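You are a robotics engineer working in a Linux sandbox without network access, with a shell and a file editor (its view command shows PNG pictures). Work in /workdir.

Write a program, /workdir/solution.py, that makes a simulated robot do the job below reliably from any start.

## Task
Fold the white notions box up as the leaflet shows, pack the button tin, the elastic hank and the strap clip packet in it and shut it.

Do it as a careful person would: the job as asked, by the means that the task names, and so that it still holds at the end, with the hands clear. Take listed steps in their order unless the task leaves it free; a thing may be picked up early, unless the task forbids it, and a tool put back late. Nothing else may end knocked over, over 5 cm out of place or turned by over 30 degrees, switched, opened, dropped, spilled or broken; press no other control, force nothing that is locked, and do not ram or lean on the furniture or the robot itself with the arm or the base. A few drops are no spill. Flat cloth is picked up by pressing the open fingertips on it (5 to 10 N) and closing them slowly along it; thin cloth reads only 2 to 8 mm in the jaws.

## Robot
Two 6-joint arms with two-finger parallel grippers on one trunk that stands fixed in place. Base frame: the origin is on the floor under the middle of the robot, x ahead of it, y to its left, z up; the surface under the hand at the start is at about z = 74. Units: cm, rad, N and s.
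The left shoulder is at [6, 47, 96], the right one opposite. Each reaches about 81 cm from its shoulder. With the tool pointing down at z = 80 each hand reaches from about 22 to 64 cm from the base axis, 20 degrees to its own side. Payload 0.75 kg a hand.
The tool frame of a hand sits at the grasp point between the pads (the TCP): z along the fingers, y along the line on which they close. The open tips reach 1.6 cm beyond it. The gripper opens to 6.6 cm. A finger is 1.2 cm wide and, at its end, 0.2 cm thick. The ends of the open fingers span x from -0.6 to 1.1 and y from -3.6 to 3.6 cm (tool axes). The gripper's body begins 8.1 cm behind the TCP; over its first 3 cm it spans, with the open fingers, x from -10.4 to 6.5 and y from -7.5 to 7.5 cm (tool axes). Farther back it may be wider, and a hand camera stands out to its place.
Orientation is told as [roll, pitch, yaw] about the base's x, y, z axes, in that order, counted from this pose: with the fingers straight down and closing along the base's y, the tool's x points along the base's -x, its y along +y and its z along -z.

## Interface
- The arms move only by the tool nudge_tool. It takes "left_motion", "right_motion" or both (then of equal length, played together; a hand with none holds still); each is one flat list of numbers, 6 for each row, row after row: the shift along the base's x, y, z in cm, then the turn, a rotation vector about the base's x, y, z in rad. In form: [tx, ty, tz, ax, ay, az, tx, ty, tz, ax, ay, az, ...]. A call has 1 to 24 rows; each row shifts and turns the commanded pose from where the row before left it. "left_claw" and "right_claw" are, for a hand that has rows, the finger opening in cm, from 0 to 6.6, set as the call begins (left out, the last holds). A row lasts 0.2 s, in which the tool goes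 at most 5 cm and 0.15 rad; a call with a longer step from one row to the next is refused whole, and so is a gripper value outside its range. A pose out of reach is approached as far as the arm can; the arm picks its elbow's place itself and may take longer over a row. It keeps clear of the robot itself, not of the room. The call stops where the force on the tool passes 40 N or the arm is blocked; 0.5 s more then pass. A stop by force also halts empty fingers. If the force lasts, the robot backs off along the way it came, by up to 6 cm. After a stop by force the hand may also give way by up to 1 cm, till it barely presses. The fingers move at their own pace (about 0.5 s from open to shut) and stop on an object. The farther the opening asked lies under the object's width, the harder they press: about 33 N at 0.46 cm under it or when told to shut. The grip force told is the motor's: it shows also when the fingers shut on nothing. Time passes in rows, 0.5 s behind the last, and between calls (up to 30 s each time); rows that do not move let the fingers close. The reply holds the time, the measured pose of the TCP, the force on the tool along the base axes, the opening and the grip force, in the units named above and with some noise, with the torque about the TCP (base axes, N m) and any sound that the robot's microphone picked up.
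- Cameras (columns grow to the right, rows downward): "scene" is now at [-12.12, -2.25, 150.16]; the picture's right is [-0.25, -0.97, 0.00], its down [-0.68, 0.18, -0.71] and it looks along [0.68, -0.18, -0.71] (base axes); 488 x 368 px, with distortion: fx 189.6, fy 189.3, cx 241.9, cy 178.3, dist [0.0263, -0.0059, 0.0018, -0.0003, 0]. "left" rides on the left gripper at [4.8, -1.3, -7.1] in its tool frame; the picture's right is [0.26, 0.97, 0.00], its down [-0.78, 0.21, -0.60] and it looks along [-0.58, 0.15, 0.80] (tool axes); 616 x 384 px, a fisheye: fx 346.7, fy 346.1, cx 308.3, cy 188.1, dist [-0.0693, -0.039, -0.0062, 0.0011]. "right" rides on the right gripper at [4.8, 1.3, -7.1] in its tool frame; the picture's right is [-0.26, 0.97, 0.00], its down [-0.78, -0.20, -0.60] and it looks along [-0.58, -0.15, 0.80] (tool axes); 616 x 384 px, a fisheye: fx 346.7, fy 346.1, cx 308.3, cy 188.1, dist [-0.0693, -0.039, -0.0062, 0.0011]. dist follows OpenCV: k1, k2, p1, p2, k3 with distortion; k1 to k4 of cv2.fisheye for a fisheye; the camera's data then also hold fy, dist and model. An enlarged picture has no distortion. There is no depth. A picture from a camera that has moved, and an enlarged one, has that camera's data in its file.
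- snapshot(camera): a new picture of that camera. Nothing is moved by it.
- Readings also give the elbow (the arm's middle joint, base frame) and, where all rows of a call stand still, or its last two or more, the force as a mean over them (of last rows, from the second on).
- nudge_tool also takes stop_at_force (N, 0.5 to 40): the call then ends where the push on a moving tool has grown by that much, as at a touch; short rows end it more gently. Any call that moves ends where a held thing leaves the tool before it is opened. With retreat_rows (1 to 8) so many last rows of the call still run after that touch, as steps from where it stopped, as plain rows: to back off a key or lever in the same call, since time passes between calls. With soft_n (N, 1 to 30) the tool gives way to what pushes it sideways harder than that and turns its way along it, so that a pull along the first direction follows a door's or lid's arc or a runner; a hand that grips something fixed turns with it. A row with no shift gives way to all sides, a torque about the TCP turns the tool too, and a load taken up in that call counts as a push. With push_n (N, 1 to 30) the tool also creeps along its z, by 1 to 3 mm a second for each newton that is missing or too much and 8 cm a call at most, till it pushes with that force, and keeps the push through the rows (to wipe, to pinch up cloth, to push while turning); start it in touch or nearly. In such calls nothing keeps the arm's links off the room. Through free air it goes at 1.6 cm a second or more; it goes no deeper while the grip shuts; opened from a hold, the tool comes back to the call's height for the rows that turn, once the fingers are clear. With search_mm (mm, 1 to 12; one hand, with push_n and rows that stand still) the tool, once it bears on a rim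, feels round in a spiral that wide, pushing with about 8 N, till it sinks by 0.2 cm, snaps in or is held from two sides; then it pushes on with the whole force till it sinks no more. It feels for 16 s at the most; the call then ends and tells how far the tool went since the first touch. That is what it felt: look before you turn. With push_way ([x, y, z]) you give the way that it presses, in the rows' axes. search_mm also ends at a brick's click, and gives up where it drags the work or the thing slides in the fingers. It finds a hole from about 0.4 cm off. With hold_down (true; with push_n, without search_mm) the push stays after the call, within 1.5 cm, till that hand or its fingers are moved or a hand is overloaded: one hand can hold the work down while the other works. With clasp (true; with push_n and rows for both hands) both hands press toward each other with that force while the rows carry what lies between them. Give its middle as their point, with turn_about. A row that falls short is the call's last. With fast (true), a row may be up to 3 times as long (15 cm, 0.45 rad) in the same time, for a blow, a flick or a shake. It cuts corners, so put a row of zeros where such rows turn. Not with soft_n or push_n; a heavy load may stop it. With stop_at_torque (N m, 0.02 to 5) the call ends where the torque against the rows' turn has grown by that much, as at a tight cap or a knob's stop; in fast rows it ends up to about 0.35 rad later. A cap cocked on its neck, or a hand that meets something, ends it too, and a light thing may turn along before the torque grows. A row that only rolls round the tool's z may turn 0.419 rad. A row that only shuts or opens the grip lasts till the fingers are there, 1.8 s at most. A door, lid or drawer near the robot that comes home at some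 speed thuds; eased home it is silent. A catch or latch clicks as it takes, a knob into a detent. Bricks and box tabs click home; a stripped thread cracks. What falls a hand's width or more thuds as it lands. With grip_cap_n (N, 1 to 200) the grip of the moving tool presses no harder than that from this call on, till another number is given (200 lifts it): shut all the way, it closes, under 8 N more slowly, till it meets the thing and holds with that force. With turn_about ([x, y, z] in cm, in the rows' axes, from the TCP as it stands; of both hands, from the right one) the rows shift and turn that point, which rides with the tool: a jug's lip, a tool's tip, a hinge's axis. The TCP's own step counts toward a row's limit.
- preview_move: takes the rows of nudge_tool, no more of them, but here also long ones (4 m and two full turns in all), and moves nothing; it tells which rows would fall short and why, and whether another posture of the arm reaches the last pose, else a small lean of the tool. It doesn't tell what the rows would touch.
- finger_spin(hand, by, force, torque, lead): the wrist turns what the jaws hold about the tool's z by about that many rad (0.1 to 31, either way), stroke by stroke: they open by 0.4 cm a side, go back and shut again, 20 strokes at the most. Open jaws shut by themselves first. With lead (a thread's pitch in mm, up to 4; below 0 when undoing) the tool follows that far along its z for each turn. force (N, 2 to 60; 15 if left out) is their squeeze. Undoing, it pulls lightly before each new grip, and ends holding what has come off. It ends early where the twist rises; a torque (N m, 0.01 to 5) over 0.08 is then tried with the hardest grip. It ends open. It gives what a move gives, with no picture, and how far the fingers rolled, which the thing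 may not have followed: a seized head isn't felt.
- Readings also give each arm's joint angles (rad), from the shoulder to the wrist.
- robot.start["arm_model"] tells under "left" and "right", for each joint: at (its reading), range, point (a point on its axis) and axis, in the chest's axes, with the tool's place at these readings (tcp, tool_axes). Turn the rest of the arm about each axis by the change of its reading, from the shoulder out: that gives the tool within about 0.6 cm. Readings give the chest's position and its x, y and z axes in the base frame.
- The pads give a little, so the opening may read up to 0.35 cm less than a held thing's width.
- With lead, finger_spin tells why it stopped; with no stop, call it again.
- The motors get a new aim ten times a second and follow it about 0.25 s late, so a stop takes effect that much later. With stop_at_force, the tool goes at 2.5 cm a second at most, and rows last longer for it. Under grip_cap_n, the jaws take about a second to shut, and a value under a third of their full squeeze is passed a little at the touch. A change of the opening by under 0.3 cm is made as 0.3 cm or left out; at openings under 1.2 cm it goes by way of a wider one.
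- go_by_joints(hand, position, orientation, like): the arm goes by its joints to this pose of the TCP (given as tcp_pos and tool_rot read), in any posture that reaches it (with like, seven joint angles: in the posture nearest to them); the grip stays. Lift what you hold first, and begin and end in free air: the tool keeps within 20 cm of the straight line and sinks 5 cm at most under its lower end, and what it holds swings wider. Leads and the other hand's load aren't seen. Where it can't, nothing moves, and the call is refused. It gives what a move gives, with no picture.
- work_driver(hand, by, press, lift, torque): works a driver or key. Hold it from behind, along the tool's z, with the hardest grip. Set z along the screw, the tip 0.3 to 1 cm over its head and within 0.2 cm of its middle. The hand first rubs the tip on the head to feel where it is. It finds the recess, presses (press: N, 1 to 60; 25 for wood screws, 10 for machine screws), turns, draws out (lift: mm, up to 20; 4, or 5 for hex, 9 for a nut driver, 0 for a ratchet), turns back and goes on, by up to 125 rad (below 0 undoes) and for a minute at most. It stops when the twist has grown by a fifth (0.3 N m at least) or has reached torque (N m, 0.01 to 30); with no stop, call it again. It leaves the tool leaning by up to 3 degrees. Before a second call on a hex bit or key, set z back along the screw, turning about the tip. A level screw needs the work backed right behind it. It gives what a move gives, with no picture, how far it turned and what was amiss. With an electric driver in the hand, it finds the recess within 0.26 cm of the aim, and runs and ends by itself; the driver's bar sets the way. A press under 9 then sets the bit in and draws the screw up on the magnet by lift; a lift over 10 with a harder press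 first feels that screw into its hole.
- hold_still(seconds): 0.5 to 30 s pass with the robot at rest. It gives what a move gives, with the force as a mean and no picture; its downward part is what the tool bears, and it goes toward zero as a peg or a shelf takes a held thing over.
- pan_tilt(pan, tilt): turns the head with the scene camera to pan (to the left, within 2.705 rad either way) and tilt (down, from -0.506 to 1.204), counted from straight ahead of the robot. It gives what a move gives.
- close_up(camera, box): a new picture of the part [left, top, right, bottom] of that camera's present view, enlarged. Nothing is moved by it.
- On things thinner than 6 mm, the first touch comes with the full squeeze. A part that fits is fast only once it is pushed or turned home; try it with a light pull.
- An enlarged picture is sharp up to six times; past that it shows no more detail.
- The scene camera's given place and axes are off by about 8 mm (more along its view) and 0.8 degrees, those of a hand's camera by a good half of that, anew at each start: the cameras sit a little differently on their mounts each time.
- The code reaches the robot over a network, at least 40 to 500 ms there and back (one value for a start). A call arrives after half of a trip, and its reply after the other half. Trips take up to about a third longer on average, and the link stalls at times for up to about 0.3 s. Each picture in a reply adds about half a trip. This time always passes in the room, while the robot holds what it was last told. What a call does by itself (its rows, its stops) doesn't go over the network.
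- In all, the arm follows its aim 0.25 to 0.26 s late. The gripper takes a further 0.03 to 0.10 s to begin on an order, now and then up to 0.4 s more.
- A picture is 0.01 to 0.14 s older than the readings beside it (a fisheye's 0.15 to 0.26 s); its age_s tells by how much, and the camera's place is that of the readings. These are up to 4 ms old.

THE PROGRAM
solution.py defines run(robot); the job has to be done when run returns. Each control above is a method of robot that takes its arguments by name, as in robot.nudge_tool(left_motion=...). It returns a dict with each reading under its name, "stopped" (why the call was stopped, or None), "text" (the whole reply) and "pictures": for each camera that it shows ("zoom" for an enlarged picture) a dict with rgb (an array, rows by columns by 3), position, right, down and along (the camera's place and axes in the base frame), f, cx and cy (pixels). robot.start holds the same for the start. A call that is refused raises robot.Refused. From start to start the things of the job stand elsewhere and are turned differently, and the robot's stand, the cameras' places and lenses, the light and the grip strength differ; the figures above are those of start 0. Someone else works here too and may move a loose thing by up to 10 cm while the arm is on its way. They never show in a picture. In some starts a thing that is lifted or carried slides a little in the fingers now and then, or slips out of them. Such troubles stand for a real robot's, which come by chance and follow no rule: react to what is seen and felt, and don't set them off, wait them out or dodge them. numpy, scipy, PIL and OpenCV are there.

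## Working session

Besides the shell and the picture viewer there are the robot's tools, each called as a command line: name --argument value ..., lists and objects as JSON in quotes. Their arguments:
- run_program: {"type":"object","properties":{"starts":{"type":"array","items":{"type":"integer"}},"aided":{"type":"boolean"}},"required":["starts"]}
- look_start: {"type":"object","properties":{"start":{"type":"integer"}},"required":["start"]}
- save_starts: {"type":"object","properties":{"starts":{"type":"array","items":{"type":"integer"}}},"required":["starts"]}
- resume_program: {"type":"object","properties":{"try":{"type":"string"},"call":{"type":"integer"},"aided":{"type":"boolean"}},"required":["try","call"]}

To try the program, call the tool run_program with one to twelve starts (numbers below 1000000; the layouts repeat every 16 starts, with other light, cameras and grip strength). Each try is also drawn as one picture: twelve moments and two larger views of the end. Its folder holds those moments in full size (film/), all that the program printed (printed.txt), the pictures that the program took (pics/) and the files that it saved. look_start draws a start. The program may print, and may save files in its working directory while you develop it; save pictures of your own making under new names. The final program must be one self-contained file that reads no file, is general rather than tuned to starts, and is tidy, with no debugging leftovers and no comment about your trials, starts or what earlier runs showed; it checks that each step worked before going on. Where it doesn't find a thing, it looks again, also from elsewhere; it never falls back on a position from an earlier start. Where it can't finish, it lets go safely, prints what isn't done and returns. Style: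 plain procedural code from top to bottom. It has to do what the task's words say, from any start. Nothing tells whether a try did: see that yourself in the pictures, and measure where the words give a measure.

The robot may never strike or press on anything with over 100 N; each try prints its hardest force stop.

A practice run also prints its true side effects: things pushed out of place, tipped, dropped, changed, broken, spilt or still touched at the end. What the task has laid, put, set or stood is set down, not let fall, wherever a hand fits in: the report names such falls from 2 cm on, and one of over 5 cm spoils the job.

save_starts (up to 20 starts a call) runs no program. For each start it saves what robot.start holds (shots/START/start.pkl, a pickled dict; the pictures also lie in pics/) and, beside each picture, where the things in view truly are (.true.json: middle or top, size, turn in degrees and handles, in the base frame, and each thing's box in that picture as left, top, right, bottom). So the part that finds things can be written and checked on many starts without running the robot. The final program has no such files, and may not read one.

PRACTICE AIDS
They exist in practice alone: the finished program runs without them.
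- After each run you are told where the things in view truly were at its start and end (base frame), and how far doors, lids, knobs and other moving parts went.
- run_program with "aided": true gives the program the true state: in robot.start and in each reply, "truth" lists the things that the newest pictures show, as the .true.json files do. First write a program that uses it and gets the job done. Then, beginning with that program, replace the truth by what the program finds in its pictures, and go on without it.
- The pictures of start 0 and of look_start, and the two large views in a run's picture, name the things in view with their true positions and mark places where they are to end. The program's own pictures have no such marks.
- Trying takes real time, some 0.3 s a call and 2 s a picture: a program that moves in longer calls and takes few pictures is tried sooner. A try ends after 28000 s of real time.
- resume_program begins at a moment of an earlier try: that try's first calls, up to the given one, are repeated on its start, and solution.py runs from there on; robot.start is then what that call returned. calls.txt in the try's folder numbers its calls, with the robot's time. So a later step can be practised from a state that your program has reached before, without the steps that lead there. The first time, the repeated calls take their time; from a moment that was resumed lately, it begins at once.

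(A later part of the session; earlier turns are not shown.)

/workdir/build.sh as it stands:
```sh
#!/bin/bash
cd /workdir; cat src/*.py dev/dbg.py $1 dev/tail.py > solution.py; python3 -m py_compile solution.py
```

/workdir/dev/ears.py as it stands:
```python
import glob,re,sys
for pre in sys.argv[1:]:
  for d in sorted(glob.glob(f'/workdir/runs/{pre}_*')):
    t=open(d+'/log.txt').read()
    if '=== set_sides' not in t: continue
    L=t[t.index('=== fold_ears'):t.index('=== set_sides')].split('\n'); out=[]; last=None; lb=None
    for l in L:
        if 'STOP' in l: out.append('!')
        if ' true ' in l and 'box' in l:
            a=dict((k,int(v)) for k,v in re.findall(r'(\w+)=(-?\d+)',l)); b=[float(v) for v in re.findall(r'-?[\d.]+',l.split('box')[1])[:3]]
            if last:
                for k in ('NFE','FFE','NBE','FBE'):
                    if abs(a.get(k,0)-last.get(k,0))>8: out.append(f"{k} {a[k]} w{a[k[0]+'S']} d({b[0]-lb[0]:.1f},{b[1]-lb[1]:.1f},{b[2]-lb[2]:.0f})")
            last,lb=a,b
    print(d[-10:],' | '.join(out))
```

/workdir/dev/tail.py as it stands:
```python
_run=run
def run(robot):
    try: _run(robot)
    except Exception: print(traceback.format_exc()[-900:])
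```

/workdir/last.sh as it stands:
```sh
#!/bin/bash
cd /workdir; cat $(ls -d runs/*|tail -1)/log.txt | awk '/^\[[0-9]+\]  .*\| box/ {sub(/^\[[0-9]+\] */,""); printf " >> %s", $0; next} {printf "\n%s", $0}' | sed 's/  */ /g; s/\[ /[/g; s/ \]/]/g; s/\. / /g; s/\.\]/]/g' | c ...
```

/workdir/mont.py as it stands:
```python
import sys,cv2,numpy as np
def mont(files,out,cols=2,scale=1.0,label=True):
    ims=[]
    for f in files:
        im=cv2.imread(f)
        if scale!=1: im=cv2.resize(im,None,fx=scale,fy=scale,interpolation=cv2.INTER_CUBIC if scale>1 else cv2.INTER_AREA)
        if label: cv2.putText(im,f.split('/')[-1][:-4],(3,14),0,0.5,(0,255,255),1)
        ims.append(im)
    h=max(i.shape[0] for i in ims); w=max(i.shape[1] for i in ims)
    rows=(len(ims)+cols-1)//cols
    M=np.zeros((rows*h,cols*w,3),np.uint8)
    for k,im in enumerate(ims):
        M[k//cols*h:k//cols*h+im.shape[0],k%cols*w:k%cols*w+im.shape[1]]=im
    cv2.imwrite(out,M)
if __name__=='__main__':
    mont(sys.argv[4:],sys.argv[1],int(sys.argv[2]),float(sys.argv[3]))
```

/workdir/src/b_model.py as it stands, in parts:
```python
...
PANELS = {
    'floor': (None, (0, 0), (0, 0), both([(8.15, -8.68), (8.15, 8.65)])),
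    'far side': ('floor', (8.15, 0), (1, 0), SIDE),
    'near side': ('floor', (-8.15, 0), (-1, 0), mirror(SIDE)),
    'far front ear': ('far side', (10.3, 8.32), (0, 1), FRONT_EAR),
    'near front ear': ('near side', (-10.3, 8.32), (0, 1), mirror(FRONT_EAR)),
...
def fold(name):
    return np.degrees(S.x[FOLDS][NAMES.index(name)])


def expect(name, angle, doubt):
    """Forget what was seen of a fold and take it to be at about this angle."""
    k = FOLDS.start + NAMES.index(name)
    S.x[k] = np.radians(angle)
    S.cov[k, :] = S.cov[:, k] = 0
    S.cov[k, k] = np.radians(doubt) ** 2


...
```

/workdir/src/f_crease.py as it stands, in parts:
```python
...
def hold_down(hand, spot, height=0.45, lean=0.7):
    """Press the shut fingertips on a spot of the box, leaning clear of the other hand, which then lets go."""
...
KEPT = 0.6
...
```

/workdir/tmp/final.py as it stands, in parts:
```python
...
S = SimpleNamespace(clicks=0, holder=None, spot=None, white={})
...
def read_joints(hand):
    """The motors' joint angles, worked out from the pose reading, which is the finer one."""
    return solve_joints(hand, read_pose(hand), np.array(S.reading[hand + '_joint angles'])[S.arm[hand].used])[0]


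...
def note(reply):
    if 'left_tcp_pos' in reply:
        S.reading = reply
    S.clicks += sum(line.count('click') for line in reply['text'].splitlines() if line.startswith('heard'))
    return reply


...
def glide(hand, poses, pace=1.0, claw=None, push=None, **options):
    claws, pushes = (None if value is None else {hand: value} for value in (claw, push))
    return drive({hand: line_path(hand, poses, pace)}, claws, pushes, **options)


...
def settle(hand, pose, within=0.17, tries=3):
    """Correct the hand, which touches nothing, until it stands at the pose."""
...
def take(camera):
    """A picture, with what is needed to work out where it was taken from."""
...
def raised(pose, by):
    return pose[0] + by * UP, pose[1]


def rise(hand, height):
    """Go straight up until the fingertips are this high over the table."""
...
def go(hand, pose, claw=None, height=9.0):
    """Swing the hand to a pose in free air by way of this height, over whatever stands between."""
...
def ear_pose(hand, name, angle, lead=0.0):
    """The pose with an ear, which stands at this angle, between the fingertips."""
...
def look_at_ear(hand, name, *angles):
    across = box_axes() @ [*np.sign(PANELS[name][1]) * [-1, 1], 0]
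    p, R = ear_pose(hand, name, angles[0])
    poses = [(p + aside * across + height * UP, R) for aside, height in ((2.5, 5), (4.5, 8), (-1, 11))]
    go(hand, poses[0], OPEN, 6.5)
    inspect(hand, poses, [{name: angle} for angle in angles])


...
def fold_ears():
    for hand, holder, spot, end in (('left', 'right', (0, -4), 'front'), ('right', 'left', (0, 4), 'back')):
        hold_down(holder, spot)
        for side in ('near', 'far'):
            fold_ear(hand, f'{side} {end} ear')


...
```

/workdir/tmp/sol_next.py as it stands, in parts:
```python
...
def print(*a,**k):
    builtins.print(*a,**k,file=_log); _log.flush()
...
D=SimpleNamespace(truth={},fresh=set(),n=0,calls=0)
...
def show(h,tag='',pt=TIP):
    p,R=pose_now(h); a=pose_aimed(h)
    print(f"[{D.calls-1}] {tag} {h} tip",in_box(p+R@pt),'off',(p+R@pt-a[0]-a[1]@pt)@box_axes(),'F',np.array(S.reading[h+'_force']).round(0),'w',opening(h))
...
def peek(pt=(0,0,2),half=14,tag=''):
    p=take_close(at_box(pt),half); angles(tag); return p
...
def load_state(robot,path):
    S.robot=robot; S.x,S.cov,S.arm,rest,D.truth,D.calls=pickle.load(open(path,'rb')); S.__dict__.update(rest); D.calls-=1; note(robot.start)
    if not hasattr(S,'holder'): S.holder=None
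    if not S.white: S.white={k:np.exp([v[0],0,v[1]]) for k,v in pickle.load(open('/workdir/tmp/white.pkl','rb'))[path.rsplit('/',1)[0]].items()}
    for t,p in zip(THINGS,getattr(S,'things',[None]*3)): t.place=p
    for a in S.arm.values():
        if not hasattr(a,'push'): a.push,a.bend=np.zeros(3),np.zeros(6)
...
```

View /workdir/runs/097_start50/film.png

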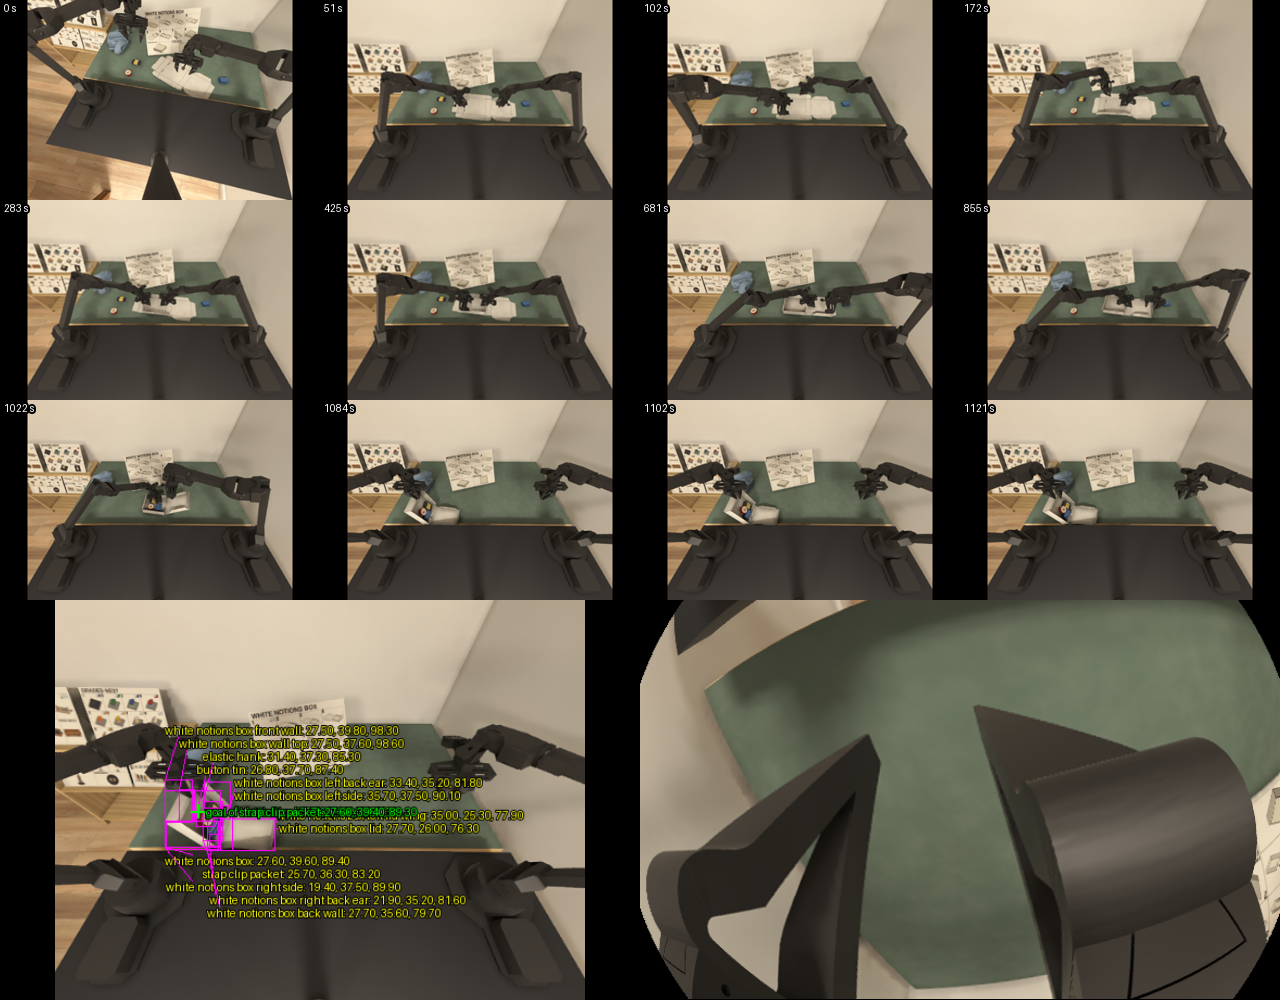

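```bash
cd /workdir && sed -n '538,575p' runs/097_start50/calls.txt | cut -c1-200; ls runs/097_start50/pics | tail -32 | tr '\n' ' '; ls runs/097_start50/film
```

```text
538 1021.9 s snapshot
539 1022.1 s close_up
540 1026.7 s nudge_tool
541 1027.9 s nudge_tool
542 1031.2 s nudge_tool
543 1034.1 s nudge_tool
544 1035.1 s nudge_tool
545 1036.3 s nudge_tool
546 1037.8 s nudge_tool
547 1039.0 s nudge_tool
548 1044.4 s nudge_tool
549 1046.5 s nudge_tool
550 1048.3 s nudge_tool
551 1049.9 s nudge_tool
552 1055.4 s nudge_tool
553 1060.8 s nudge_tool
554 1062.0 s nudge_tool
555 1063.6 s nudge_tool
556 1063.7 s close_up
557 1065.5 s snapshot
558 1065.7 s close_up
559 1067.2 s close_up
560 1068.7 s snapshot
561 1068.9 s close_up
562 1070.4 s close_up
563 1071.9 s snapshot
564 1072.1 s close_up
565 1074.6 s nudge_tool
566 1075.8 s nudge_tool
567 1077.1 s nudge_tool
568 1078.3 s nudge_tool
569 1079.1 s nudge_tool
570 1079.9 s nudge_tool
571 1083.4 s nudge_tool
572 1083.6 s snapshot
573 1083.8 s close_up
574 1086.0 s nudge_tool
575 1086.1 s close_up
630_zoom.json 630_zoom.png 631_zoom.json 631_zoom.png 632_scene.json 632_scene.png 633_zoom.json 633_zoom.png 639_scene.json 639_scene.png 640_zoom.json 640_zoom.png 642_zoom.json 642_zoom.png 643_scene.json 643_scene.png 644_zoom.json 644_zoom.png 645_zoom.json 645_zoom.png 646_scene.json 646_scene.png 647_zoom.json 647_zoom.png 648_zoom.json 648_zoom.png 649_scene.json 649_scene.png 650_zoom.json 650_zoom.png 656_zoom.json 656_zoom.png 00_0s.png
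01_51s.png
02_102s.png
03_172s.png
04_283s.png
05_425s.png
06_681s.png
07_855s.png
08_1022s.png
09_1084s.png
10_1102s.png
11_1121s.png
```

```bash
cd /workdir && ls runs/097_start50/pics/*.png | tail -26 | xargs -n1 basename | tr '\n' ' '; python3 - <<'E'
import json,glob
for f in sorted(glob.glob('/workdir/runs/097_start50/pics/*_zoom.json'))[-18:]:
    d=json.load(open(f)); print(f[-14:], d.get('time_s'), end='; ')
E
```

```text
612_zoom.png 613_scene.png 614_zoom.png 622_scene.png 623_zoom.png 625_zoom.png 626_scene.png 627_zoom.png 628_zoom.png 629_scene.png 630_zoom.png 631_zoom.png 632_scene.png 633_zoom.png 639_scene.png 640_zoom.png 642_zoom.png 643_scene.png 644_zoom.png 645_zoom.png 646_scene.png 647_zoom.png 648_zoom.png 649_scene.png 650_zoom.png 656_zoom.png /611_zoom.json None; /612_zoom.json None; /614_zoom.json None; /623_zoom.json None; /625_zoom.json None; /627_zoom.json None; /628_zoom.json None; /630_zoom.json None; /631_zoom.json None; /633_zoom.json None; /640_zoom.json None; /642_zoom.json None; /644_zoom.json None; /645_zoom.json None; /647_zoom.json None; /648_zoom.json None; /650_zoom.json None; /656_zoom.json None; 
```

```bash
cd /workdir && ls runs/097_start50/pics/*_zoom.png | tail -22 | xargs -n1 basename | tr '\n' ' '; P=runs/097_start50/pics; python3 mont.py tmp/m.png 2 0.9 $P/$(ls $P | grep _zoom.png | tail -19 | head -1) $P/611_zoom.png $P/612_zoom.png $P/614_zoom.png
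```

```text
589_zoom.png 606_zoom.png 608_zoom.png 609_zoom.png 611_zoom.png 612_zoom.png 614_zoom.png 623_zoom.png 625_zoom.png 627_zoom.png 628_zoom.png 630_zoom.png 631_zoom.png 633_zoom.png 640_zoom.png 642_zoom.png 644_zoom.png 645_zoom.png 647_zoom.png 648_zoom.png 650_zoom.png 656_zoom.png 
```

View /workdir/tmp/m.png

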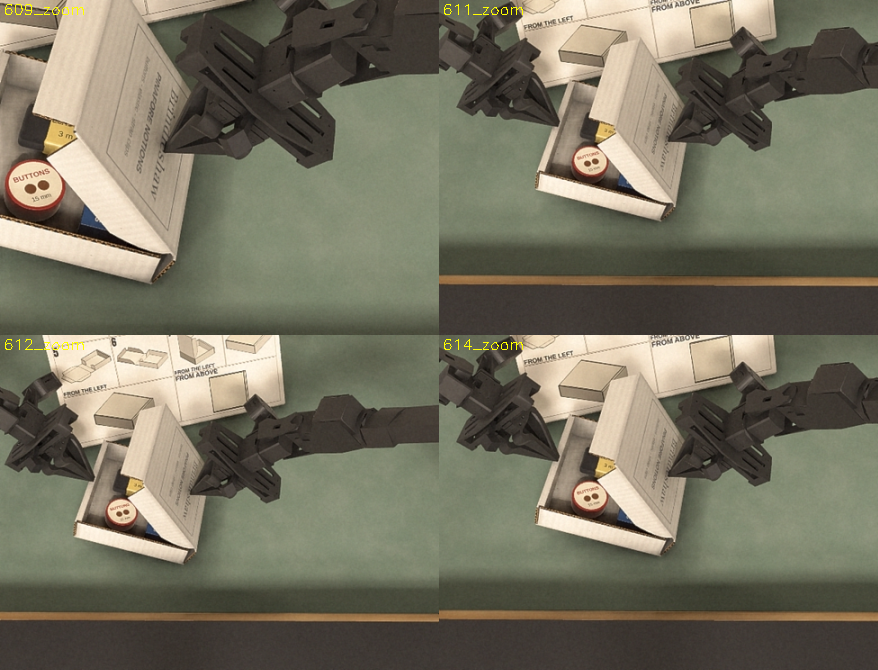

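```bash
cd /workdir && for s in 53 54 58; do echo "--- $s"; sed -n '/=== fold_ears/,/=== set_sides/p' runs/097_start$s/log.txt | grep -E "true|STOP|Again|===" | cut -c1-190; done; python3 dev/ears.py 097
```

```text
--- 53
=== fold_ears at call 111 t 197
[115]  true FS=87 NS=87 FFE=-14 NFE=-12 FBE=-14 NBE=-12 | box [38.6, 3.4] -2 
[125]  true FS=87 NS=80 FFE=-13 NFE=83 FBE=-13 NBE=-12 | box [38.6, 3.4] -2 
[128]  true FS=87 NS=80 FFE=-13 NFE=83 FBE=-13 NBE=-12 | box [38.6, 3.4] -2 
   STOP stopped (right hand): the force on the tool passed its limit at 40 N (the readings are from after th @ fold_ears:1339 fold_ear:1327
[138]  true FS=86 NS=80 FFE=81 NFE=83 FBE=-13 NBE=-12 | box [39.2, 2.5] -7 
[150]  true FS=86 NS=80 FFE=81 NFE=83 FBE=-13? NBE=-12 | box [39.2, 2.5] -7 
[160]  true FS=86 NS=79 FFE=81 NFE=83 FBE=-13 NBE=85 | box [39.2, 2.6] -7 
[162]  true FS=86 NS=79 FFE=81 NFE=83 FBE=-13 NBE=85 | box [39.2, 2.6] -7 
[165]  true FS=86 NS=79 FFE=81 NFE=83 FBE=-13 NBE=85? | box [39.1, 2.6] -7 
[175]  true FS=81 NS=79 FFE=81 NFE=83 FBE=90 NBE=85 | box [39.1, 2.6] -7 
=== set_sides_upright at call 175 t 336
--- 54
=== fold_ears at call 132 t 226
[136]  true FS=87 NS=87 FFE=-13 NFE=-13 FBE=-13 NBE=-13 | box [38.8, 3.4] -2 
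[146]  true FS=87 NS=79 FFE=-13 NFE=84 FBE=-13 NBE=-13 | box [38.8, 3.4] -2 
[149]  true FS=87 NS=79 FFE=-13 NFE=84 FBE=-13 NBE=-13 | box [38.8, 3.4] -2 
[159]  true FS=85 NS=79 FFE=75 NFE=84 FBE=-13 NBE=-13 | box [39.4, 3.1] -6 
   STOP stopped in row 24 (right hand): the force on the tool passed its limit at 40 N (the readings are fro @ fold_ears:1339 fold_ear:1327 turn_ear:1304
[169]  true FS=82 NS=79 FFE=79 NFE=84 FBE=-13 NBE=-12 | box [40.5, 1.6] -14 
[169]  true FS=82 NS=79 FFE=79 NFE=84 FBE=-13 NBE=-12 | box [40.5, 1.6] -14 
Again: the box has been moved
[178]  true FS=82? NS=79? FFE=79? NFE=84 FBE=-13 NBE=-12 | box [40.3, 1.2] -13 
=== slide_box at call 178 t 321
[180]  true FS=82? NS=79? FFE=79 NFE=84 FBE=-13 NBE=-12? | box [40.3, 1.2] -13 
[185]  true FS=82? NS=79 FFE=79 NFE=84 FBE=-13? NBE=-12? | box [38.5, 3.6] -2 
   true button tin [-6.64 23.88] -103.0 75.0 0 believed [-6.78 24.48]
   true elastic hank [ 6.91 25.66] -68.0 74.9 0 believed [ 6.75 25.52]
   true strap clip packet [  4.51 -43.07] -101.0 75.0 0 believed [  4.15 -42.75]
=== fold_ears at call 188 t 337
[197]  true FS=82 NS=79 FFE=79 NFE=84 FBE=-13 NBE=-12 | box [38.5, 3.5] -2 
[200]  true FS=82 NS=79 FFE=79 NFE=84 FBE=-13 NBE=-12 | box [38.5, 3.5] -2 
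[210]  true FS=80 NS=79 FFE=87 NFE=84 FBE=-13 NBE=-12 | box [38.4, 3.4] -2 
[222]  true FS=80 NS=79 FFE=87 NFE=84 FBE=-13? NBE=-12 | box [38.4, 3.5] -2 
[232]  true FS=80 NS=78 FFE=87 NFE=84 FBE=-13 NBE=86 | box [38.4, 3.5] -2 
[235]  true FS=80 NS=78 FFE=87 NFE=84 FBE=-13 NBE=86? | box [38.4, 3.5] -2 
   STOP stopped in row 24 (left hand): the force on the tool passed its limit at 40 N (the readings are from @ fold_ears:1339 fold_ear:1327 turn_ear:1304
[243]  true FS=79 NS=78 FFE=87 NFE=84 FBE=73 NBE=86 | box [38.9, 3.7] 1 
   STOP stopped in row 24 (right hand): the held thing left the tool; the commanded pose is now the measured @ fold_ears:1339 fold_ear:1327 turn_ear:1304
[257]  true FS=79 NS=78 FFE=87 NFE=84 FBE=92 NBE=86 | box [39.4, 3.8] 4 
=== set_sides_upright at call 257 t 484
--- 58
=== fold_ears at call 120 t 241
[124]  true FS=87 NS=86 FFE=-13 NFE=-10 FBE=-13 NBE=-10 | box [38.6, 3.6] -1 
[134]  true FS=87 NS=78 FFE=-13 NFE=86 FBE=-13 NBE=-10 | box [38.6, 3.6] -1 
[137]  true FS=87 NS=78 FFE=-13 NFE=86 FBE=-13 NBE=-10 | box [38.6, 3.6] -1 
[147]  true FS=83 NS=78 FFE=89 NFE=86 FBE=-13 NBE=-10 | box [38.6, 3.6] -1 
[159]  true FS=83 NS=78 FFE=89 NFE=86 FBE=-13? NBE=-10 | box [38.6, 3.6] -1 
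[169]  true FS=83 NS=80 FFE=89 NFE=86 FBE=-13 NBE=86 | box [38.5, 3.7] -1 
[172]  true FS=83 NS=80 FFE=89 NFE=86 FBE=-13 NBE=86? | box [38.5, 3.7] -1 
   STOP stopped in row 24 (left hand): the force on the tool passed its limit at 40 N (the readings are from @ fold_ears:1339 fold_ear:1327 turn_ear:1304
[183]  true FS=81 NS=80 FFE=89 NFE=86 FBE=74 NBE=86 | box [39.4, 5.3] 5 
Again: the right hand does not reach [47.3  0.7 77.7]
[197]  true FS=81? NS=80 FFE=89 NFE=86 FBE=74? NBE=86 | box [39.4, 5.4] 5 
=== slide_box at call 197 t 416
[199]  true FS=81? NS=80 FFE=89 NFE=86 FBE=74? NBE=86? | box [39.4, 5.4] 5 
[204]  true FS=81 NS=80? FFE=89 NFE=86 FBE=74? NBE=86? | box [37.7, 3.3] 1 
   true button tin [-3.43 32.76] -88.0 75.0 0 believed [-3.53 32.53]
   true elastic hank [ 6.91 34.78] -96.0 74.9 0 believed [ 6.74 34.71]
   true strap clip packet [  6.11 -39.31] -76.0 75.0 0 believed [  6.58 -39.41]
=== fold_ears at call 207 t 435
[216]  true FS=81 NS=80 FFE=89 NFE=86 FBE=74 NBE=86 | box [37.6, 3.2] 1 
[219]  true FS=81 NS=80 FFE=89 NFE=86 FBE=74 NBE=85 | box [37.6, 3.2] 1 
[232]  true FS=81 NS=80 FFE=89 NFE=86 FBE=74 NBE=85 | box [37.6, 3.2] 1 
[235]  true FS=81 NS=80 FFE=89 NFE=86 FBE=74 NBE=85 | box [37.6, 3.2] 1 
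[245]  true FS=79 NS=80 FFE=89 NFE=86 FBE=90 NBE=85 | box [37.6, 3.3] 1 
=== set_sides_upright at call 245 t 520
97_start48 NFE 86 w77 d(0.0,0.0,0) | FFE 89 w81 d(0.0,0.0,0) | NBE 86 w79 d(-0.1,0.1,0) | FBE 90 w79 d(0.0,0.0,0)
97_start49 NFE 86 w78 d(0.0,0.0,0) | FFE 90 w82 d(0.0,0.0,0) | NBE 85 w80 d(0.0,0.1,0) | FBE 73 w86 d(0.6,0.3,4) | FBE 92 w73 d(0.2,0.1,2)
97_start50 NFE 86 w77 d(0.0,0.1,0) | FFE 88 w86 d(0.7,-0.3,-4) | NBE 84 w80 d(0.0,0.0,0) | FBE 90 w80 d(0.0,0.1,0)
97_start51 NFE 86 w80 d(0.0,0.0,0) | FFE 90 w82 d(0.0,0.0,0) | NBE 86 w79 d(0.0,0.0,0) | FBE 90 w79 d(0.0,0.1,0)
97_start52 NFE 86 w79 d(0.0,0.0,0) | FFE 90 w82 d(0.0,0.0,0) | NBE 84 w80 d(0.0,0.0,0) | FBE 90 w80 d(0.0,0.0,0)
97_start53 NFE 83 w80 d(0.0,0.0,0) | ! | FFE 81 w86 d(0.6,-0.9,-5) | NBE 85 w79 d(0.0,0.1,0) | FBE 90 w81 d(0.0,0.0,0)
97_start54 NFE 84 w79 d(0.0,0.0,0) | FFE 75 w85 d(0.6,-0.3,-4) | ! | NBE 86 w78 d(0.0,0.0,0) | ! | FBE 73 w79 d(0.5,0.2,3) | ! | FBE 92 w79 d(0.5,0.1,3)
97_start55 NFE 85 w78 d(0.0,0.0,0) | FFE 90 w81 d(0.0,0.0,0) | NBE 85 w81 d(-0.1,0.1,0) | FBE 76 w82 d(0.6,0.3,4) | FBE 91 w79 d(0.4,0.2,3)
97_start56 NFE 86 w79 d(0.0,0.0,0) | FFE 89 w82 d(0.0,0.0,0) | NBE 86 w82 d(0.0,0.1,0) | FBE 74 w88 d(0.7,0.3,5) | FBE 92 w75 d(0.2,0.1,1)
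97_start57 NFE 85 w79 d(0.0,0.0,0) | FFE 88 w81 d(0.0,0.0,0) | NBE 85 w80 d(0.0,0.0,0) | ! | FBE 75 w82 d(0.6,0.3,4) | FBE 93 w72 d(0.2,0.1,1)
97_start58 NFE 86 w78 d(0.0,0.0,0) | FFE 89 w83 d(0.0,0.0,0) | NBE 86 w80 d(-0.1,0.1,0) | ! | FBE 74 w81 d(0.9,1.6,6) | FBE 90 w79 d(0.0,0.1,0)
97_start59 NFE 84 w78 d(0.0,0.0,0) | FFE 89 w83 d(0.0,0.0,0) | NBE 85 w80 d(0.0,0.0,0) | FBE 82 w84 d(0.6,0.2,4)
```

```bash
cd /workdir && python3 dev/ears.py 094; python3 dev/ears.py 087; cat > dev/e211.py <<'E'
def run(robot):
    load_state(robot,'/workdir/runs/097_start58/fold_ears_120.pkl')
    D.only=['FS','FFE','FBE']
    for hand,holder,spot,name in (('right','left',(0,4),'far back ear'),):
        hold_down(holder,spot)
        look_at_ear(hand,name,fold(name))
        start=fold(name); pose=ear_pose(hand,name,start)
        go(hand, raised(pose, 3.6), 3.0, 6.5); settle(hand, raised(pose, 3.6), 0.25)
        glide(hand,[pose],1.0); show(hand,'in')
        A=np.linspace(start,149,24)
        for part in (A[:12],A[12:15],A[15:18],A[18:20],A[20:22],A[22:]):
            glide(hand,[ear_pose(hand,name,a,0.35) for a in part],2.0,1.25)
            show(hand,f'{part[-1]:.0f} g {S.reading[hand+"_grasp_force"]}'); show(holder); peek((7,-6,2),9); take(hand)
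        note(robot.hold_still(seconds=12))
        glide(hand, [ear_pose(hand, name, angle) for angle in np.linspace(149, 90, 10)], 2.0, 1.8); rise(hand,6.5)
        expect(PANELS[name][0], 84, 5); look_at_ear(hand, name, 85, start, 60, 35, 105)
E
./build.sh dev/e211.py
```

```text
94_start18 NFE 84 w81 d(0.0,0.0,0) | FFE 87 w83 d(0.0,0.0,0) | NBE 86 w86 d(0.0,0.0,0) | ! | FBE 73 w80 d(0.6,0.2,4) | FBE 90 w78 d(0.2,0.2,2)
94_start23 NFE 84 w78 d(0.0,0.0,1) | FFE 87 w83 d(0.0,0.0,-1) | NBE 85 w79 d(0.0,0.0,0) | FBE 89 w80 d(0.0,0.1,1)
94_start27 NFE 82 w75 d(-0.1,0.0,1) | FFE 86 w83 d(0.1,0.0,0) | NBE 84 w79 d(0.0,0.1,-1) | FBE 89 w80 d(0.0,0.1,1)
94_start28 NFE 86 w80 d(0.0,0.0,0) | ! | FFE 73 w82 d(0.5,-0.2,-4) | FFE 91 w78 d(0.2,-0.2,-1) | NBE 87 w81 d(0.0,0.0,-1) | ! | FBE 71 w78 d(0.3,0.1,2) | FBE 90 w78 d(0.3,0.2,2)
94_start33 NFE 83 w80 d(0.0,0.0,0) | FFE 87 w82 d(0.0,0.0,-1) | NBE 86 w82 d(0.0,0.0,0) | FBE 89 w82 d(0.0,0.1,0)
94_start35 NFE 85 w77 d(0.0,0.0,0) | FFE 87 w83 d(0.1,-0.1,-1) | NBE 86 w81 d(0.0,0.0,0) | FBE 76 w84 d(0.5,0.2,3) | FBE 88 w83 d(0.5,0.2,3)
94_start36 NFE 84 w80 d(0.0,0.0,0) | FFE 88 w83 d(0.0,0.0,0) | NBE 85 w79 d(0.0,0.0,0) | FBE 88 w82 d(0.0,0.1,0)
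94_start37 NFE 85 w76 d(0.0,0.0,0) | FFE 87 w84 d(0.0,0.0,0) | NBE 85 w79 d(0.0,0.0,0) | FBE 89 w82 d(0.1,0.0,0)
94_start40 NFE 85 w78 d(-0.1,0.0,0) | FFE 88 w84 d(0.0,0.0,0) | NBE 86 w80 d(0.0,0.0,0) | FBE 89 w82 d(0.0,0.0,0)
94_start41 NFE 85 w78 d(0.0,0.0,0) | FFE 89 w82 d(0.0,0.0,-1) | NBE 86 w78 d(0.0,0.0,0) | FBE 89 w81 d(0.0,0.1,1)
94_start45 NFE 86 w76 d(0.0,0.0,0) | ! | FFE 72 w82 d(0.4,-0.3,-3) | FFE 90 w78 d(0.3,-0.3,-2) | NBE 87 w78 d(-0.1,0.1,0) | FBE 89 w79 d(0.1,0.1,0)
94_start47 NFE 85 w77 d(0.0,0.0,1) | FFE 88 w82 d(0.0,0.0,-1) | NBE 85 w77 d(0.0,0.1,0) | FBE 90 w80 d(0.0,0.1,1)
87_start13 NFE 86 w79 d(0.0,0.0,0) | FFE 86 w83 d(0.0,0.0,0) | NBE 85 w76 d(0.0,0.0,0) | FBE 89 w83 d(0.0,0.1,0)
87_start15 NFE 84 w82 d(0.0,0.0,0) | FFE 89 w86 d(0.1,0.0,0) | NBE 85 w84 d(0.0,0.0,0) | FBE 88 w80 d(0.1,0.1,0)
87_start16 NFE 84 w82 d(0.0,0.0,0) | FFE 86 w84 d(0.0,-0.1,-1) | NBE 85 w80 d(0.0,0.1,0) | FBE 87 w83 d(0.0,0.0,0)
87_start17 NFE 84 w82 d(0.0,0.0,0) | FFE 87 w80 d(0.0,0.0,-1) | NBE 84 w84 d(0.0,0.1,0) | FBE 86 w78 d(0.1,0.1,1)
87_start19 NFE 84 w83 d(0.0,0.0,0) | FFE 87 w82 d(0.0,0.0,0) | NBE 85 w81 d(0.0,0.1,0) | FBE 88 w78 d(0.0,0.0,0)
87_start20 NFE 85 w81 d(0.0,-0.1,0) | FFE 86 w85 d(0.0,0.0,0) | NBE 87 w82 d(0.0,0.1,0) | FBE 88 w83 d(0.0,0.1,0)
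87_start22 NFE 84 w78 d(0.0,0.0,0) | FFE 73 w85 d(0.5,-0.3,-3) | FFE 90 w79 d(0.4,-0.1,-2) | NBE 84 w78 d(0.0,0.0,0) | FBE 89 w81 d(0.1,0.1,0)
87_start25 NFE 84 w80 d(0.0,0.0,0) | FFE 84 w80 d(0.2,-0.2,-1) | NBE 85 w79 d(0.0,0.0,0) | FBE 88 w81 d(0.1,0.0,0)
87_start26 NFE 85 w82 d(0.0,0.0,0) | FFE 88 w82 d(0.0,0.0,0) | NBE 87 w84 d(0.0,0.0,0) | FBE 90 w81 d(0.0,0.1,0)
87_start30 NFE 80 w82 d(0.0,0.0,0) | FFE 87 w84 d(0.0,0.0,0) | NBE 86 w81 d(0.0,0.0,0) | FBE 87 w81 d(0.1,0.1,0)
087_start5 NFE 84 w81 d(0.0,0.0,0) | FFE 88 w84 d(0.0,0.0,0) | NBE 86 w81 d(0.0,0.0,0) | ! | FBE 73 w84 d(0.5,0.2,3) | ! | FBE 85 w83 d(0.6,0.2,4)
```

resume_program --try "097_start58" --call 120 --aided true

```text
start 58: the program ran to its end; ended at 303 s after 38 calls; force stops 0; side effects: notions box is still touched; picture: runs/098_start58/film.png
truly, at the start (base frame, cm): white notions box middle [40.4, 8.5, 74.1], turned 180.0 degrees; button tin middle [33.7, 36.0, 75.0], turned -88.0 degrees; white notions box inside top [40.4, 8.3, 74.3], turned 180.0 degrees; elastic hank middle [44.0, 38.2, 74.9], turned -96.0 degrees; strap clip packet middle [42.7, -33.1, 75.0], turned -77.0 degrees; white notions box right back ear middle [30.1, -2.3, 74.1], turned to 0.0 degrees (shut 90.0, open 0.0); white notions box back wall middle [40.4, -2.4, 74.1], turned to -0.0 degrees (shut 90.0, open 0.0); white notions box inner wall middle [40.4, 24.2, 74.1], turned to 0.0 degrees (shut 90.0, open 0.0); white notions box wall top middle [40.4, 21.8, 74.1], turned to -0.0 degrees (shut 90.0, open 0.0); white notions box right lid wing middle [31.0, -12.9, 74.1], turned to 0.0 degrees (shut 90.0, open 0.0); white notions box left front ear middle [50.7, 19.5, 74.1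], turned to -0.0 degrees (shut 90.0, open 0.0); white notions box lid middle [40.4, -12.7, 74.1], turned to 0.0 degrees (shut 90.0, open 0.0); white notions box front wall middle [40.4, 19.3, 74.1], turned to -0.0 degrees (shut 90.0, open 0.0); white notions box right side middle [30.1, 8.5, 74.1], turned to 0.0 degrees (shut 90.0, open 0.0); white notions box left back ear middle [50.7, -2.3, 74.1], turned to 0.0 degrees (shut 90.0, open 0.0); white notions box left lid wing middle [49.7, -13.0, 74.1], turned to 0.0 degrees (shut 90.0, open 0.0)
truly, at the end (base frame, cm): white notions box middle [38.6, 3.7, 74.1], turned 179.0 degrees; button tin middle [33.7, 36.0, 75.0], turned -88.0 degrees; white notions box inside top [38.6, 3.5, 74.3], turned 179.0 degrees; elastic hank middle [44.0, 38.2, 74.9], turned -96.0 degrees; strap clip packet middle [44.5, -35.9, 75.0], turned -76.0 degrees; white notions box front wall middle [38.8, 14.5, 74.2], turned to 0.2 degrees (shut 90.0, open 0.0); white notions box left back ear middle [44.6, -4.7, 76.7], turned to 90.7 degrees (shut 90.0, open 0.0); white notions box wall top middle [38.8, 17.0, 74.2], turned to 0.2 degrees (shut 90.0, open 0.0); white notions box back wall middle [38.4, -7.1, 74.2], turned to 0.2 degrees (shut 90.0, open 0.0); white notions box left side middle [47.1, 3.6, 76.3], turned to 80.1 degrees (shut 90.0, open 0.0); white notions box right side middle [30.3, 3.8, 76.3], turned to 85.9 degrees (shut 90.0, open 0.0); white notions box left front ear middle [47.9, 14.5, 76.2], turned to -13.2 degrees (shut 90.0, open 0.0); white notions box right front ear middle [30.0, 14.8, 76.3], turned to -10.2 degrees (shut 90.0, open 0.0); white notions box inner wall middle [38.9, 19.5, 74.2], turned to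 -0.0 degrees (shut 90.0, open 0.0); white notions box right back ear middle [29.7, -6.9, 76.2], turned to -10.2 degrees (shut 90.0, open 0.0); white notions box lid middle [38.3, -17.4, 74.2], turned to -0.2 degrees (shut 90.0, open 0.0)
truly, parts that move: white notions box right back ear turns from 90 (shut) to 0 (open) degrees: 0 at the start, -24 to 0.1 on the way, -10.2 at the end; white notions box back wall turns from 90 (shut) to 0 (open) degrees: -0 at the start, -0.2 to 13.4 on the way, 0.2 at the end; white notions box inner wall turns from 90 (shut) to 0 (open) degrees: 0 at the start, 0 to 0 on the way, -0 at the end; white notions box wall top turns from 90 (shut) to 0 (open) degrees: -0 at the start, -0 to 0.2 on the way, 0.2 at the end; white notions box right lid wing turns from 90 (shut) to 0 (open) degrees: 0 at the start, 0 to 0.2 on the way, 0.2 at the end; white notions box left front ear turns from 90 (shut) to 0 (open) degrees: -0 at the start, -29.3 to 0.1 on the way, -13.2 at the end; white notions box lid turns from 90 (shut) to 0 (open) degrees: 0 at the start, -0.3 to 0.2 on the way, -0.2 at the end; white notions box front wall turns from 90 (shut) to 0 (open) degrees: -0 at the start, -0 to 2.3 on the way, 0.2 at the end
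```

```bash
cd /workdir && ./last.sh 200; ls $(ls -d runs/* | tail -1)/pics | grep png | tr '\n' ' '
```

```text
[131] fit right share 0.96 n 226 sur 0.6 place [39.23 3.88] -1.9 FS=88 FFE=-12 FBE=-13 >> true FS=87 FFE=-13 FBE=-13 | box [38.6, 3.6] -1 
[134] in right tip [9.02 -11.89 1.94] off [-0 0.02 0.07] F [2 2 4] w 3.0
[135] 65 g 0.6 right tip [4.89 -9.68 2.1] off [0.14 -0.1 0.07] F [-9 -10 2] w 1.21
[135] left tip [-0.18 4.03 0.09] off [-0.12 0.12 -0.36] F [1 -3 27] w 0.0 >> FS=88 FFE=-13 FBE=57 | box [38.6, 3.6] -1 
[138] 86 g 0.2 right tip [4.65 -8.39 2.03] off [0.12 -0.14 -0] F [-10 -12 2] w 1.21
[138] left tip [-0.18 4.04 0.09] off [-0.12 0.13 -0.36] F [1 -3 28] w 0.0 >> FS=88 FFE=-13 FBE=80 | box [38.6, 3.6] -1 
[141] 107 g 0.5 right tip [4.79 -6.95 2.09] off [-0.02 -0.02 0.06] F [-10 -12 2] w 1.21
[141] left tip [-0.18 4.04 0.09] off [-0.12 0.13 -0.36] F [-0 -3 27] w 0.0 >> FS=88 FFE=-13 FBE=108 | box [38.6, 3.6] -1 
[144] 121 g 0.4 right tip [5.18 -6.13 2.1] off [-0.07 0.02 0.09] F [-10 -13 3] w 1.21
[144] left tip [-0.19 4.05 0.09] off [-0.13 0.14 -0.36] F [-1 -2 27] w 0.0 >> FS=88 FFE=-13 FBE=124 | box [38.6, 3.7] -1 
[147] 135 g 0.4 right tip [5.71 -5.41 2.04] off [-0.16 0.08 0.06] F [-10 -11 2] w 1.21
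[147] left tip [-0.19 4.05 0.09] off [-0.13 0.14 -0.36] F [1 -3 26] w 0.0 >> FS=87 FFE=-13 FBE=138 | box [38.6, 3.7] -1 
[150] 149 g 0.9 right tip [6.38 -4.86 2.04] off [-0.25 0.14 0.08] F [-14 -16 4] w 1.25
[150] left tip [-0.19 4.05 0.09] off [-0.13 0.14 -0.36] F [1 -3 27] w 0.0 >> FS=84 FFE=-13 FBE=151 | box [38.6, 3.7] -1 
[158] fit right share 0.98 n 139 sur 1.0 place [39.11 3.94] -1.7 FS=79 FFE=-12 FBE=92 >> true FS=80 FFE=-13 FBE=91 | box [38.6, 3.7] -1 

150_left.png 163_right.png 168_zoom.png 169_right.png 171_zoom.png 172_right.png 174_zoom.png 175_right.png 178_zoom.png 179_right.png 181_zoom.png 182_right.png 184_zoom.png 185_right.png 192_right.png 
```

```bash
cd /workdir && cat > dev/e212.py <<'E'
def turn_ear(hand, name, goal):
    start, (fork, lead) = fold(name), (1.25, 0.35) if 'far' in name else (0.9, 0.2)
    pose = ear_pose(hand, name, start)
    go(hand, raised(pose, 3.6), 3.0, 6.5)
    settle(hand, raised(pose, 3.6), 0.25)
    stopped = glide(hand, [pose], 1.0)
    stopped = stopped or glide(hand, [ear_pose(hand, name, angle, lead) for angle in np.linspace(start, goal, 24)], 2.0, fork)
    show(hand,f'{name} g {S.reading[hand+"_grasp_force"]} M {S.reading[hand+"_moment"]} q {np.round(read_joints(hand),2)} aim {np.round(S.arm[hand].aim,2)}'); show(S.holder)
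    if 'far' in name: peek((7,6*PANELS[name][2][1],2),9); take(hand)
    if not stopped:
        note(S.robot.hold_still(seconds=12))
        glide(hand, [ear_pose(hand, name, angle) for angle in np.linspace(goal, KEPT * goal, 10)], 2.0, 1.8)
    rise(hand, 6.5)
def run(robot):
    load_state(robot,'/workdir/runs/097_start58/fold_ears_120.pkl')
    D.only=['FS','FFE','FBE']
    fold_ears()
E
./build.sh dev/e212.py
```

```text
(no output)
```

resume_program --try "097_start58" --call 120 --aided true

```text
start 58: the program ran to its end; ended at 408 s after 67 calls; force stops 0; side effects: notions box is still touched; picture: runs/099_start58/film.png
truly, at the start (base frame, cm): white notions box middle [40.4, 8.5, 74.1], turned 180.0 degrees; button tin middle [33.7, 36.0, 75.0], turned -88.0 degrees; white notions box inside top [40.4, 8.3, 74.3], turned 180.0 degrees; elastic hank middle [44.0, 38.2, 74.9], turned -96.0 degrees; strap clip packet middle [42.7, -33.1, 75.0], turned -77.0 degrees; white notions box right back ear middle [30.1, -2.3, 74.1], turned to 0.0 degrees (shut 90.0, open 0.0); white notions box back wall middle [40.4, -2.4, 74.1], turned to -0.0 degrees (shut 90.0, open 0.0); white notions box inner wall middle [40.4, 24.2, 74.1], turned to 0.0 degrees (shut 90.0, open 0.0); white notions box wall top middle [40.4, 21.8, 74.1], turned to -0.0 degrees (shut 90.0, open 0.0); white notions box right lid wing middle [31.0, -12.9, 74.1], turned to 0.0 degrees (shut 90.0, open 0.0); white notions box left front ear middle [50.7, 19.5, 74.1], turned to -0.0 degrees (shut 90.0, open 0.0); white notions box lid middle [40.4, -12.7, 74.1], turned to 0.0 degrees (shut 90.0, open 0.0); white notions box front wall middle [40.4, 19.3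, 74.1], turned to -0.0 degrees (shut 90.0, open 0.0); white notions box right side middle [30.1, 8.5, 74.1], turned to 0.0 degrees (shut 90.0, open 0.0); white notions box left back ear middle [50.7, -2.3, 74.1], turned to 0.0 degrees (shut 90.0, open 0.0); white notions box left lid wing middle [49.7, -13.0, 74.1], turned to 0.0 degrees (shut 90.0, open 0.0)
truly, at the end (base frame, cm): white notions box middle [38.6, 3.8, 74.1], turned 179.0 degrees; button tin middle [33.7, 36.0, 75.0], turned -88.0 degrees; white notions box inside top [38.6, 3.6, 74.3], turned 179.0 degrees; elastic hank middle [44.0, 38.2, 74.9], turned -96.0 degrees; strap clip packet middle [44.5, -35.9, 75.0], turned -76.0 degrees; white notions box front wall middle [38.7, 14.6, 74.2], turned to 0.2 degrees (shut 90.0, open 0.0); white notions box left front ear middle [44.6, 12.0, 76.8], turned to 88.8 degrees (shut 90.0, open 0.0); white notions box right front ear middle [32.8, 12.4, 76.8], turned to 85.5 degrees (shut 90.0, open 0.0); white notions box left back ear middle [44.6, -4.6, 76.7], turned to 90.5 degrees (shut 90.0, open 0.0); white notions box wall top middle [38.8, 17.1, 74.2], turned to 0.1 degrees (shut 90.0, open 0.0); white notions box back wall middle [38.4, -7.1, 74.2], turned to 0.2 degrees (shut 90.0, open 0.0); white notions box left side middle [47.2, 3.6, 76.3], turned to 78.5 degrees (shut 90.0, open 0.0); white notions box right side middle [30.0, 3.9, 76.3], turned to 78.8 degrees (shut 90.0, open 0.0); white notions box inner wall middle [38.8, 19.5, 74.2], turned to -0.0 degrees (shut 90.0, open 0.0); white notions box right back ear middle [32.3, -4.6, 76.7], turned to 86.2 degrees (shut 90.0, open 0.0); white notions box lid middle [38.3, -17.4, 74.2],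 turned to -0.2 degrees (shut 90.0, open 0.0)
truly, parts that move: white notions box right back ear turns from 90 (shut) to 0 (open) degrees: 0 at the start, -10.2 to 144.7 on the way, 86.2 at the end; white notions box back wall turns from 90 (shut) to 0 (open) degrees: -0 at the start, -0 to 0.3 on the way, 0.2 at the end; white notions box inner wall turns from 90 (shut) to 0 (open) degrees: 0 at the start, 0 to 0 on the way, -0 at the end; white notions box wall top turns from 90 (shut) to 0 (open) degrees: -0 at the start, -0 to 0.2 on the way, 0.1 at the end; white notions box right lid wing turns from 90 (shut) to 0 (open) degrees: 0 at the start, 0 to 0.1 on the way, 0.1 at the end; white notions box left front ear turns from 90 (shut) to 0 (open) degrees: -0 at the start, -13.3 to 148.9 on the way, 88.8 at the end; white notions box lid turns from 90 (shut) to 0 (open) degrees: 0 at the start, -0.3 to 0 on the way, -0.2 at the end; white notions box front wall turns from 90 (shut) to 0 (open) degrees: -0 at the start, -0 to 0.2 on the way, 0.2 at the end
```

```bash
cd /workdir && ./last.sh 260; ls $(ls -d runs/* | tail -1)/pics | grep png | tr '\n' ' '
```

```text
[124] fit left share 0.91 n 376 sur 2.3 place [38.84 3.96] -2.2 FS=88 FFE=-13 FBE=-12 >> true FS=87 FFE=-13 FBE=-13 | box [38.6, 3.6] -1 
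[128] near front ear g 0.6 M [0.15, 0.13, 0.03] q [0.91 0.56 1.78 0.12 0.69 -2.79] aim [0.92 0.55 1.79 0.12 0.68 -2.8] left tip [-6.05 5.16 2] off [0.47 0.1 0] F [6 -4 0] w 0.9
[128] right tip [0.18 -4.26 0.19] off [0.09 -0.32 -0.26] F [0 -0 21] w 0.0
[134] fit left share 0.88 n 176 sur 1.4 place [38.99 3.84] -1.9 FS=88 FFE=-13 FBE=-12 >> true FS=87 FFE=-13 FBE=-13 | box [38.6, 3.6] -1 
[137] fit left share 0.97 n 250 sur 1.4 place [38.94 4.16] -2.1 FS=88 FFE=-12 FBE=-14 >> true FS=87 FFE=-13 FBE=-13 | box [38.6, 3.6] -1 
[141] far front ear g 0.3 M [-0.15, -0.11, 0.03] q [0.72 0.8 1.29 0.12 0.94 1.35] aim [0.72 0.8 1.29 0.12 0.93 1.34] left tip [6.54 4.83 1.99] off [-0.09 -0.16 0.02] F [-10 8 2] w 1.36
[141] right tip [0.07 -4.47 0.19] off [0.07 -0.32 -0.26] F [1 -0 23] w 0.0 >> FS=85 FFE=147 FBE=-13 | box [38.6, 3.6] -1 
[149] fit left share 0.94 n 108 sur 0.9 place [39.06 3.86] -1.8 FS=82 FFE=90 FBE=-14 >> true FS=82 FFE=89 FBE=-13 | box [38.6, 3.6] -1 
[161] fit right share 0.82 n 196 sur 1.0 place [39.04 3.78] -1.9 FS=83 FFE=90 FBE=-13 >> true FS=82 FFE=89 FBE=-13? | box [38.6, 3.6] -1 
[165] near back ear g 9.6 M [0.06, -0.03, 0.01] q [1.05 0.73 1.45 -0.04 0.83 -2.72] aim [1.07 0.73 1.44 -0.03 0.83 -2.71] right tip [-6.14 -5.55 2.11] off [0.73 -0.47 -0.13] F [-3 -12 4] w 0.66
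[165] left tip [0.13 4.22 0.17] off [0.12 0.14 -0.28] F [2 -2 28] w 0.0
[171] fit right share 0.88 n 167 sur 1.1 place [39.08 3.96] -1.7 FS=83 FFE=90 FBE=-13 >> true FS=82 FFE=89 FBE=-13 | box [38.5, 3.7] -1 
[174] fit right share 0.85 n 160 sur 0.6 place [39.18 3.95] -1.8 FS=82 FFE=90 FBE=-13 >> true FS=82 FFE=89 FBE=-13 | box [38.5, 3.7] -1 
[179] far back ear g 2.5 M [0.05, -0.1, 0.0] q [0.86 1.02 0.87 -0.02 1.12 1.41] aim [0.86 1.02 0.86 -0.03 1.12 1.41] right tip [6.76 -5.13 2.24] off [-0.04 -0.13 0.15] F [-14 -18 5] w 1.29
[179] left tip [-0.03 4.07 0.16] off [0.08 0.17 -0.29] F [2 -1 25] w 0.0 >> FS=81 FFE=89 FBE=151 | box [38.5, 3.7] -1 
[187] fit right share 0.99 n 141 sur 1.3 place [39.09 3.96] -1.6 FS=78 FFE=90 FBE=91 >> true FS=78 FFE=89 FBE=90 | box [38.6, 3.8] -1 

151_left.png 155_left.png 167_left.png 170_left.png 176_zoom.png 177_left.png 184_left.png 197_right.png 209_right.png 212_right.png 218_zoom.png 219_right.png 226_right.png 
```

```bash
cd /workdir && P=runs/099_start58/pics; Q=runs/098_start58/pics; python3 mont.py tmp/m.png 2 1.0 $P/218_zoom.png $P/219_right.png $Q/178_zoom.png $Q/179_right.png
```

```text
(no output)
```

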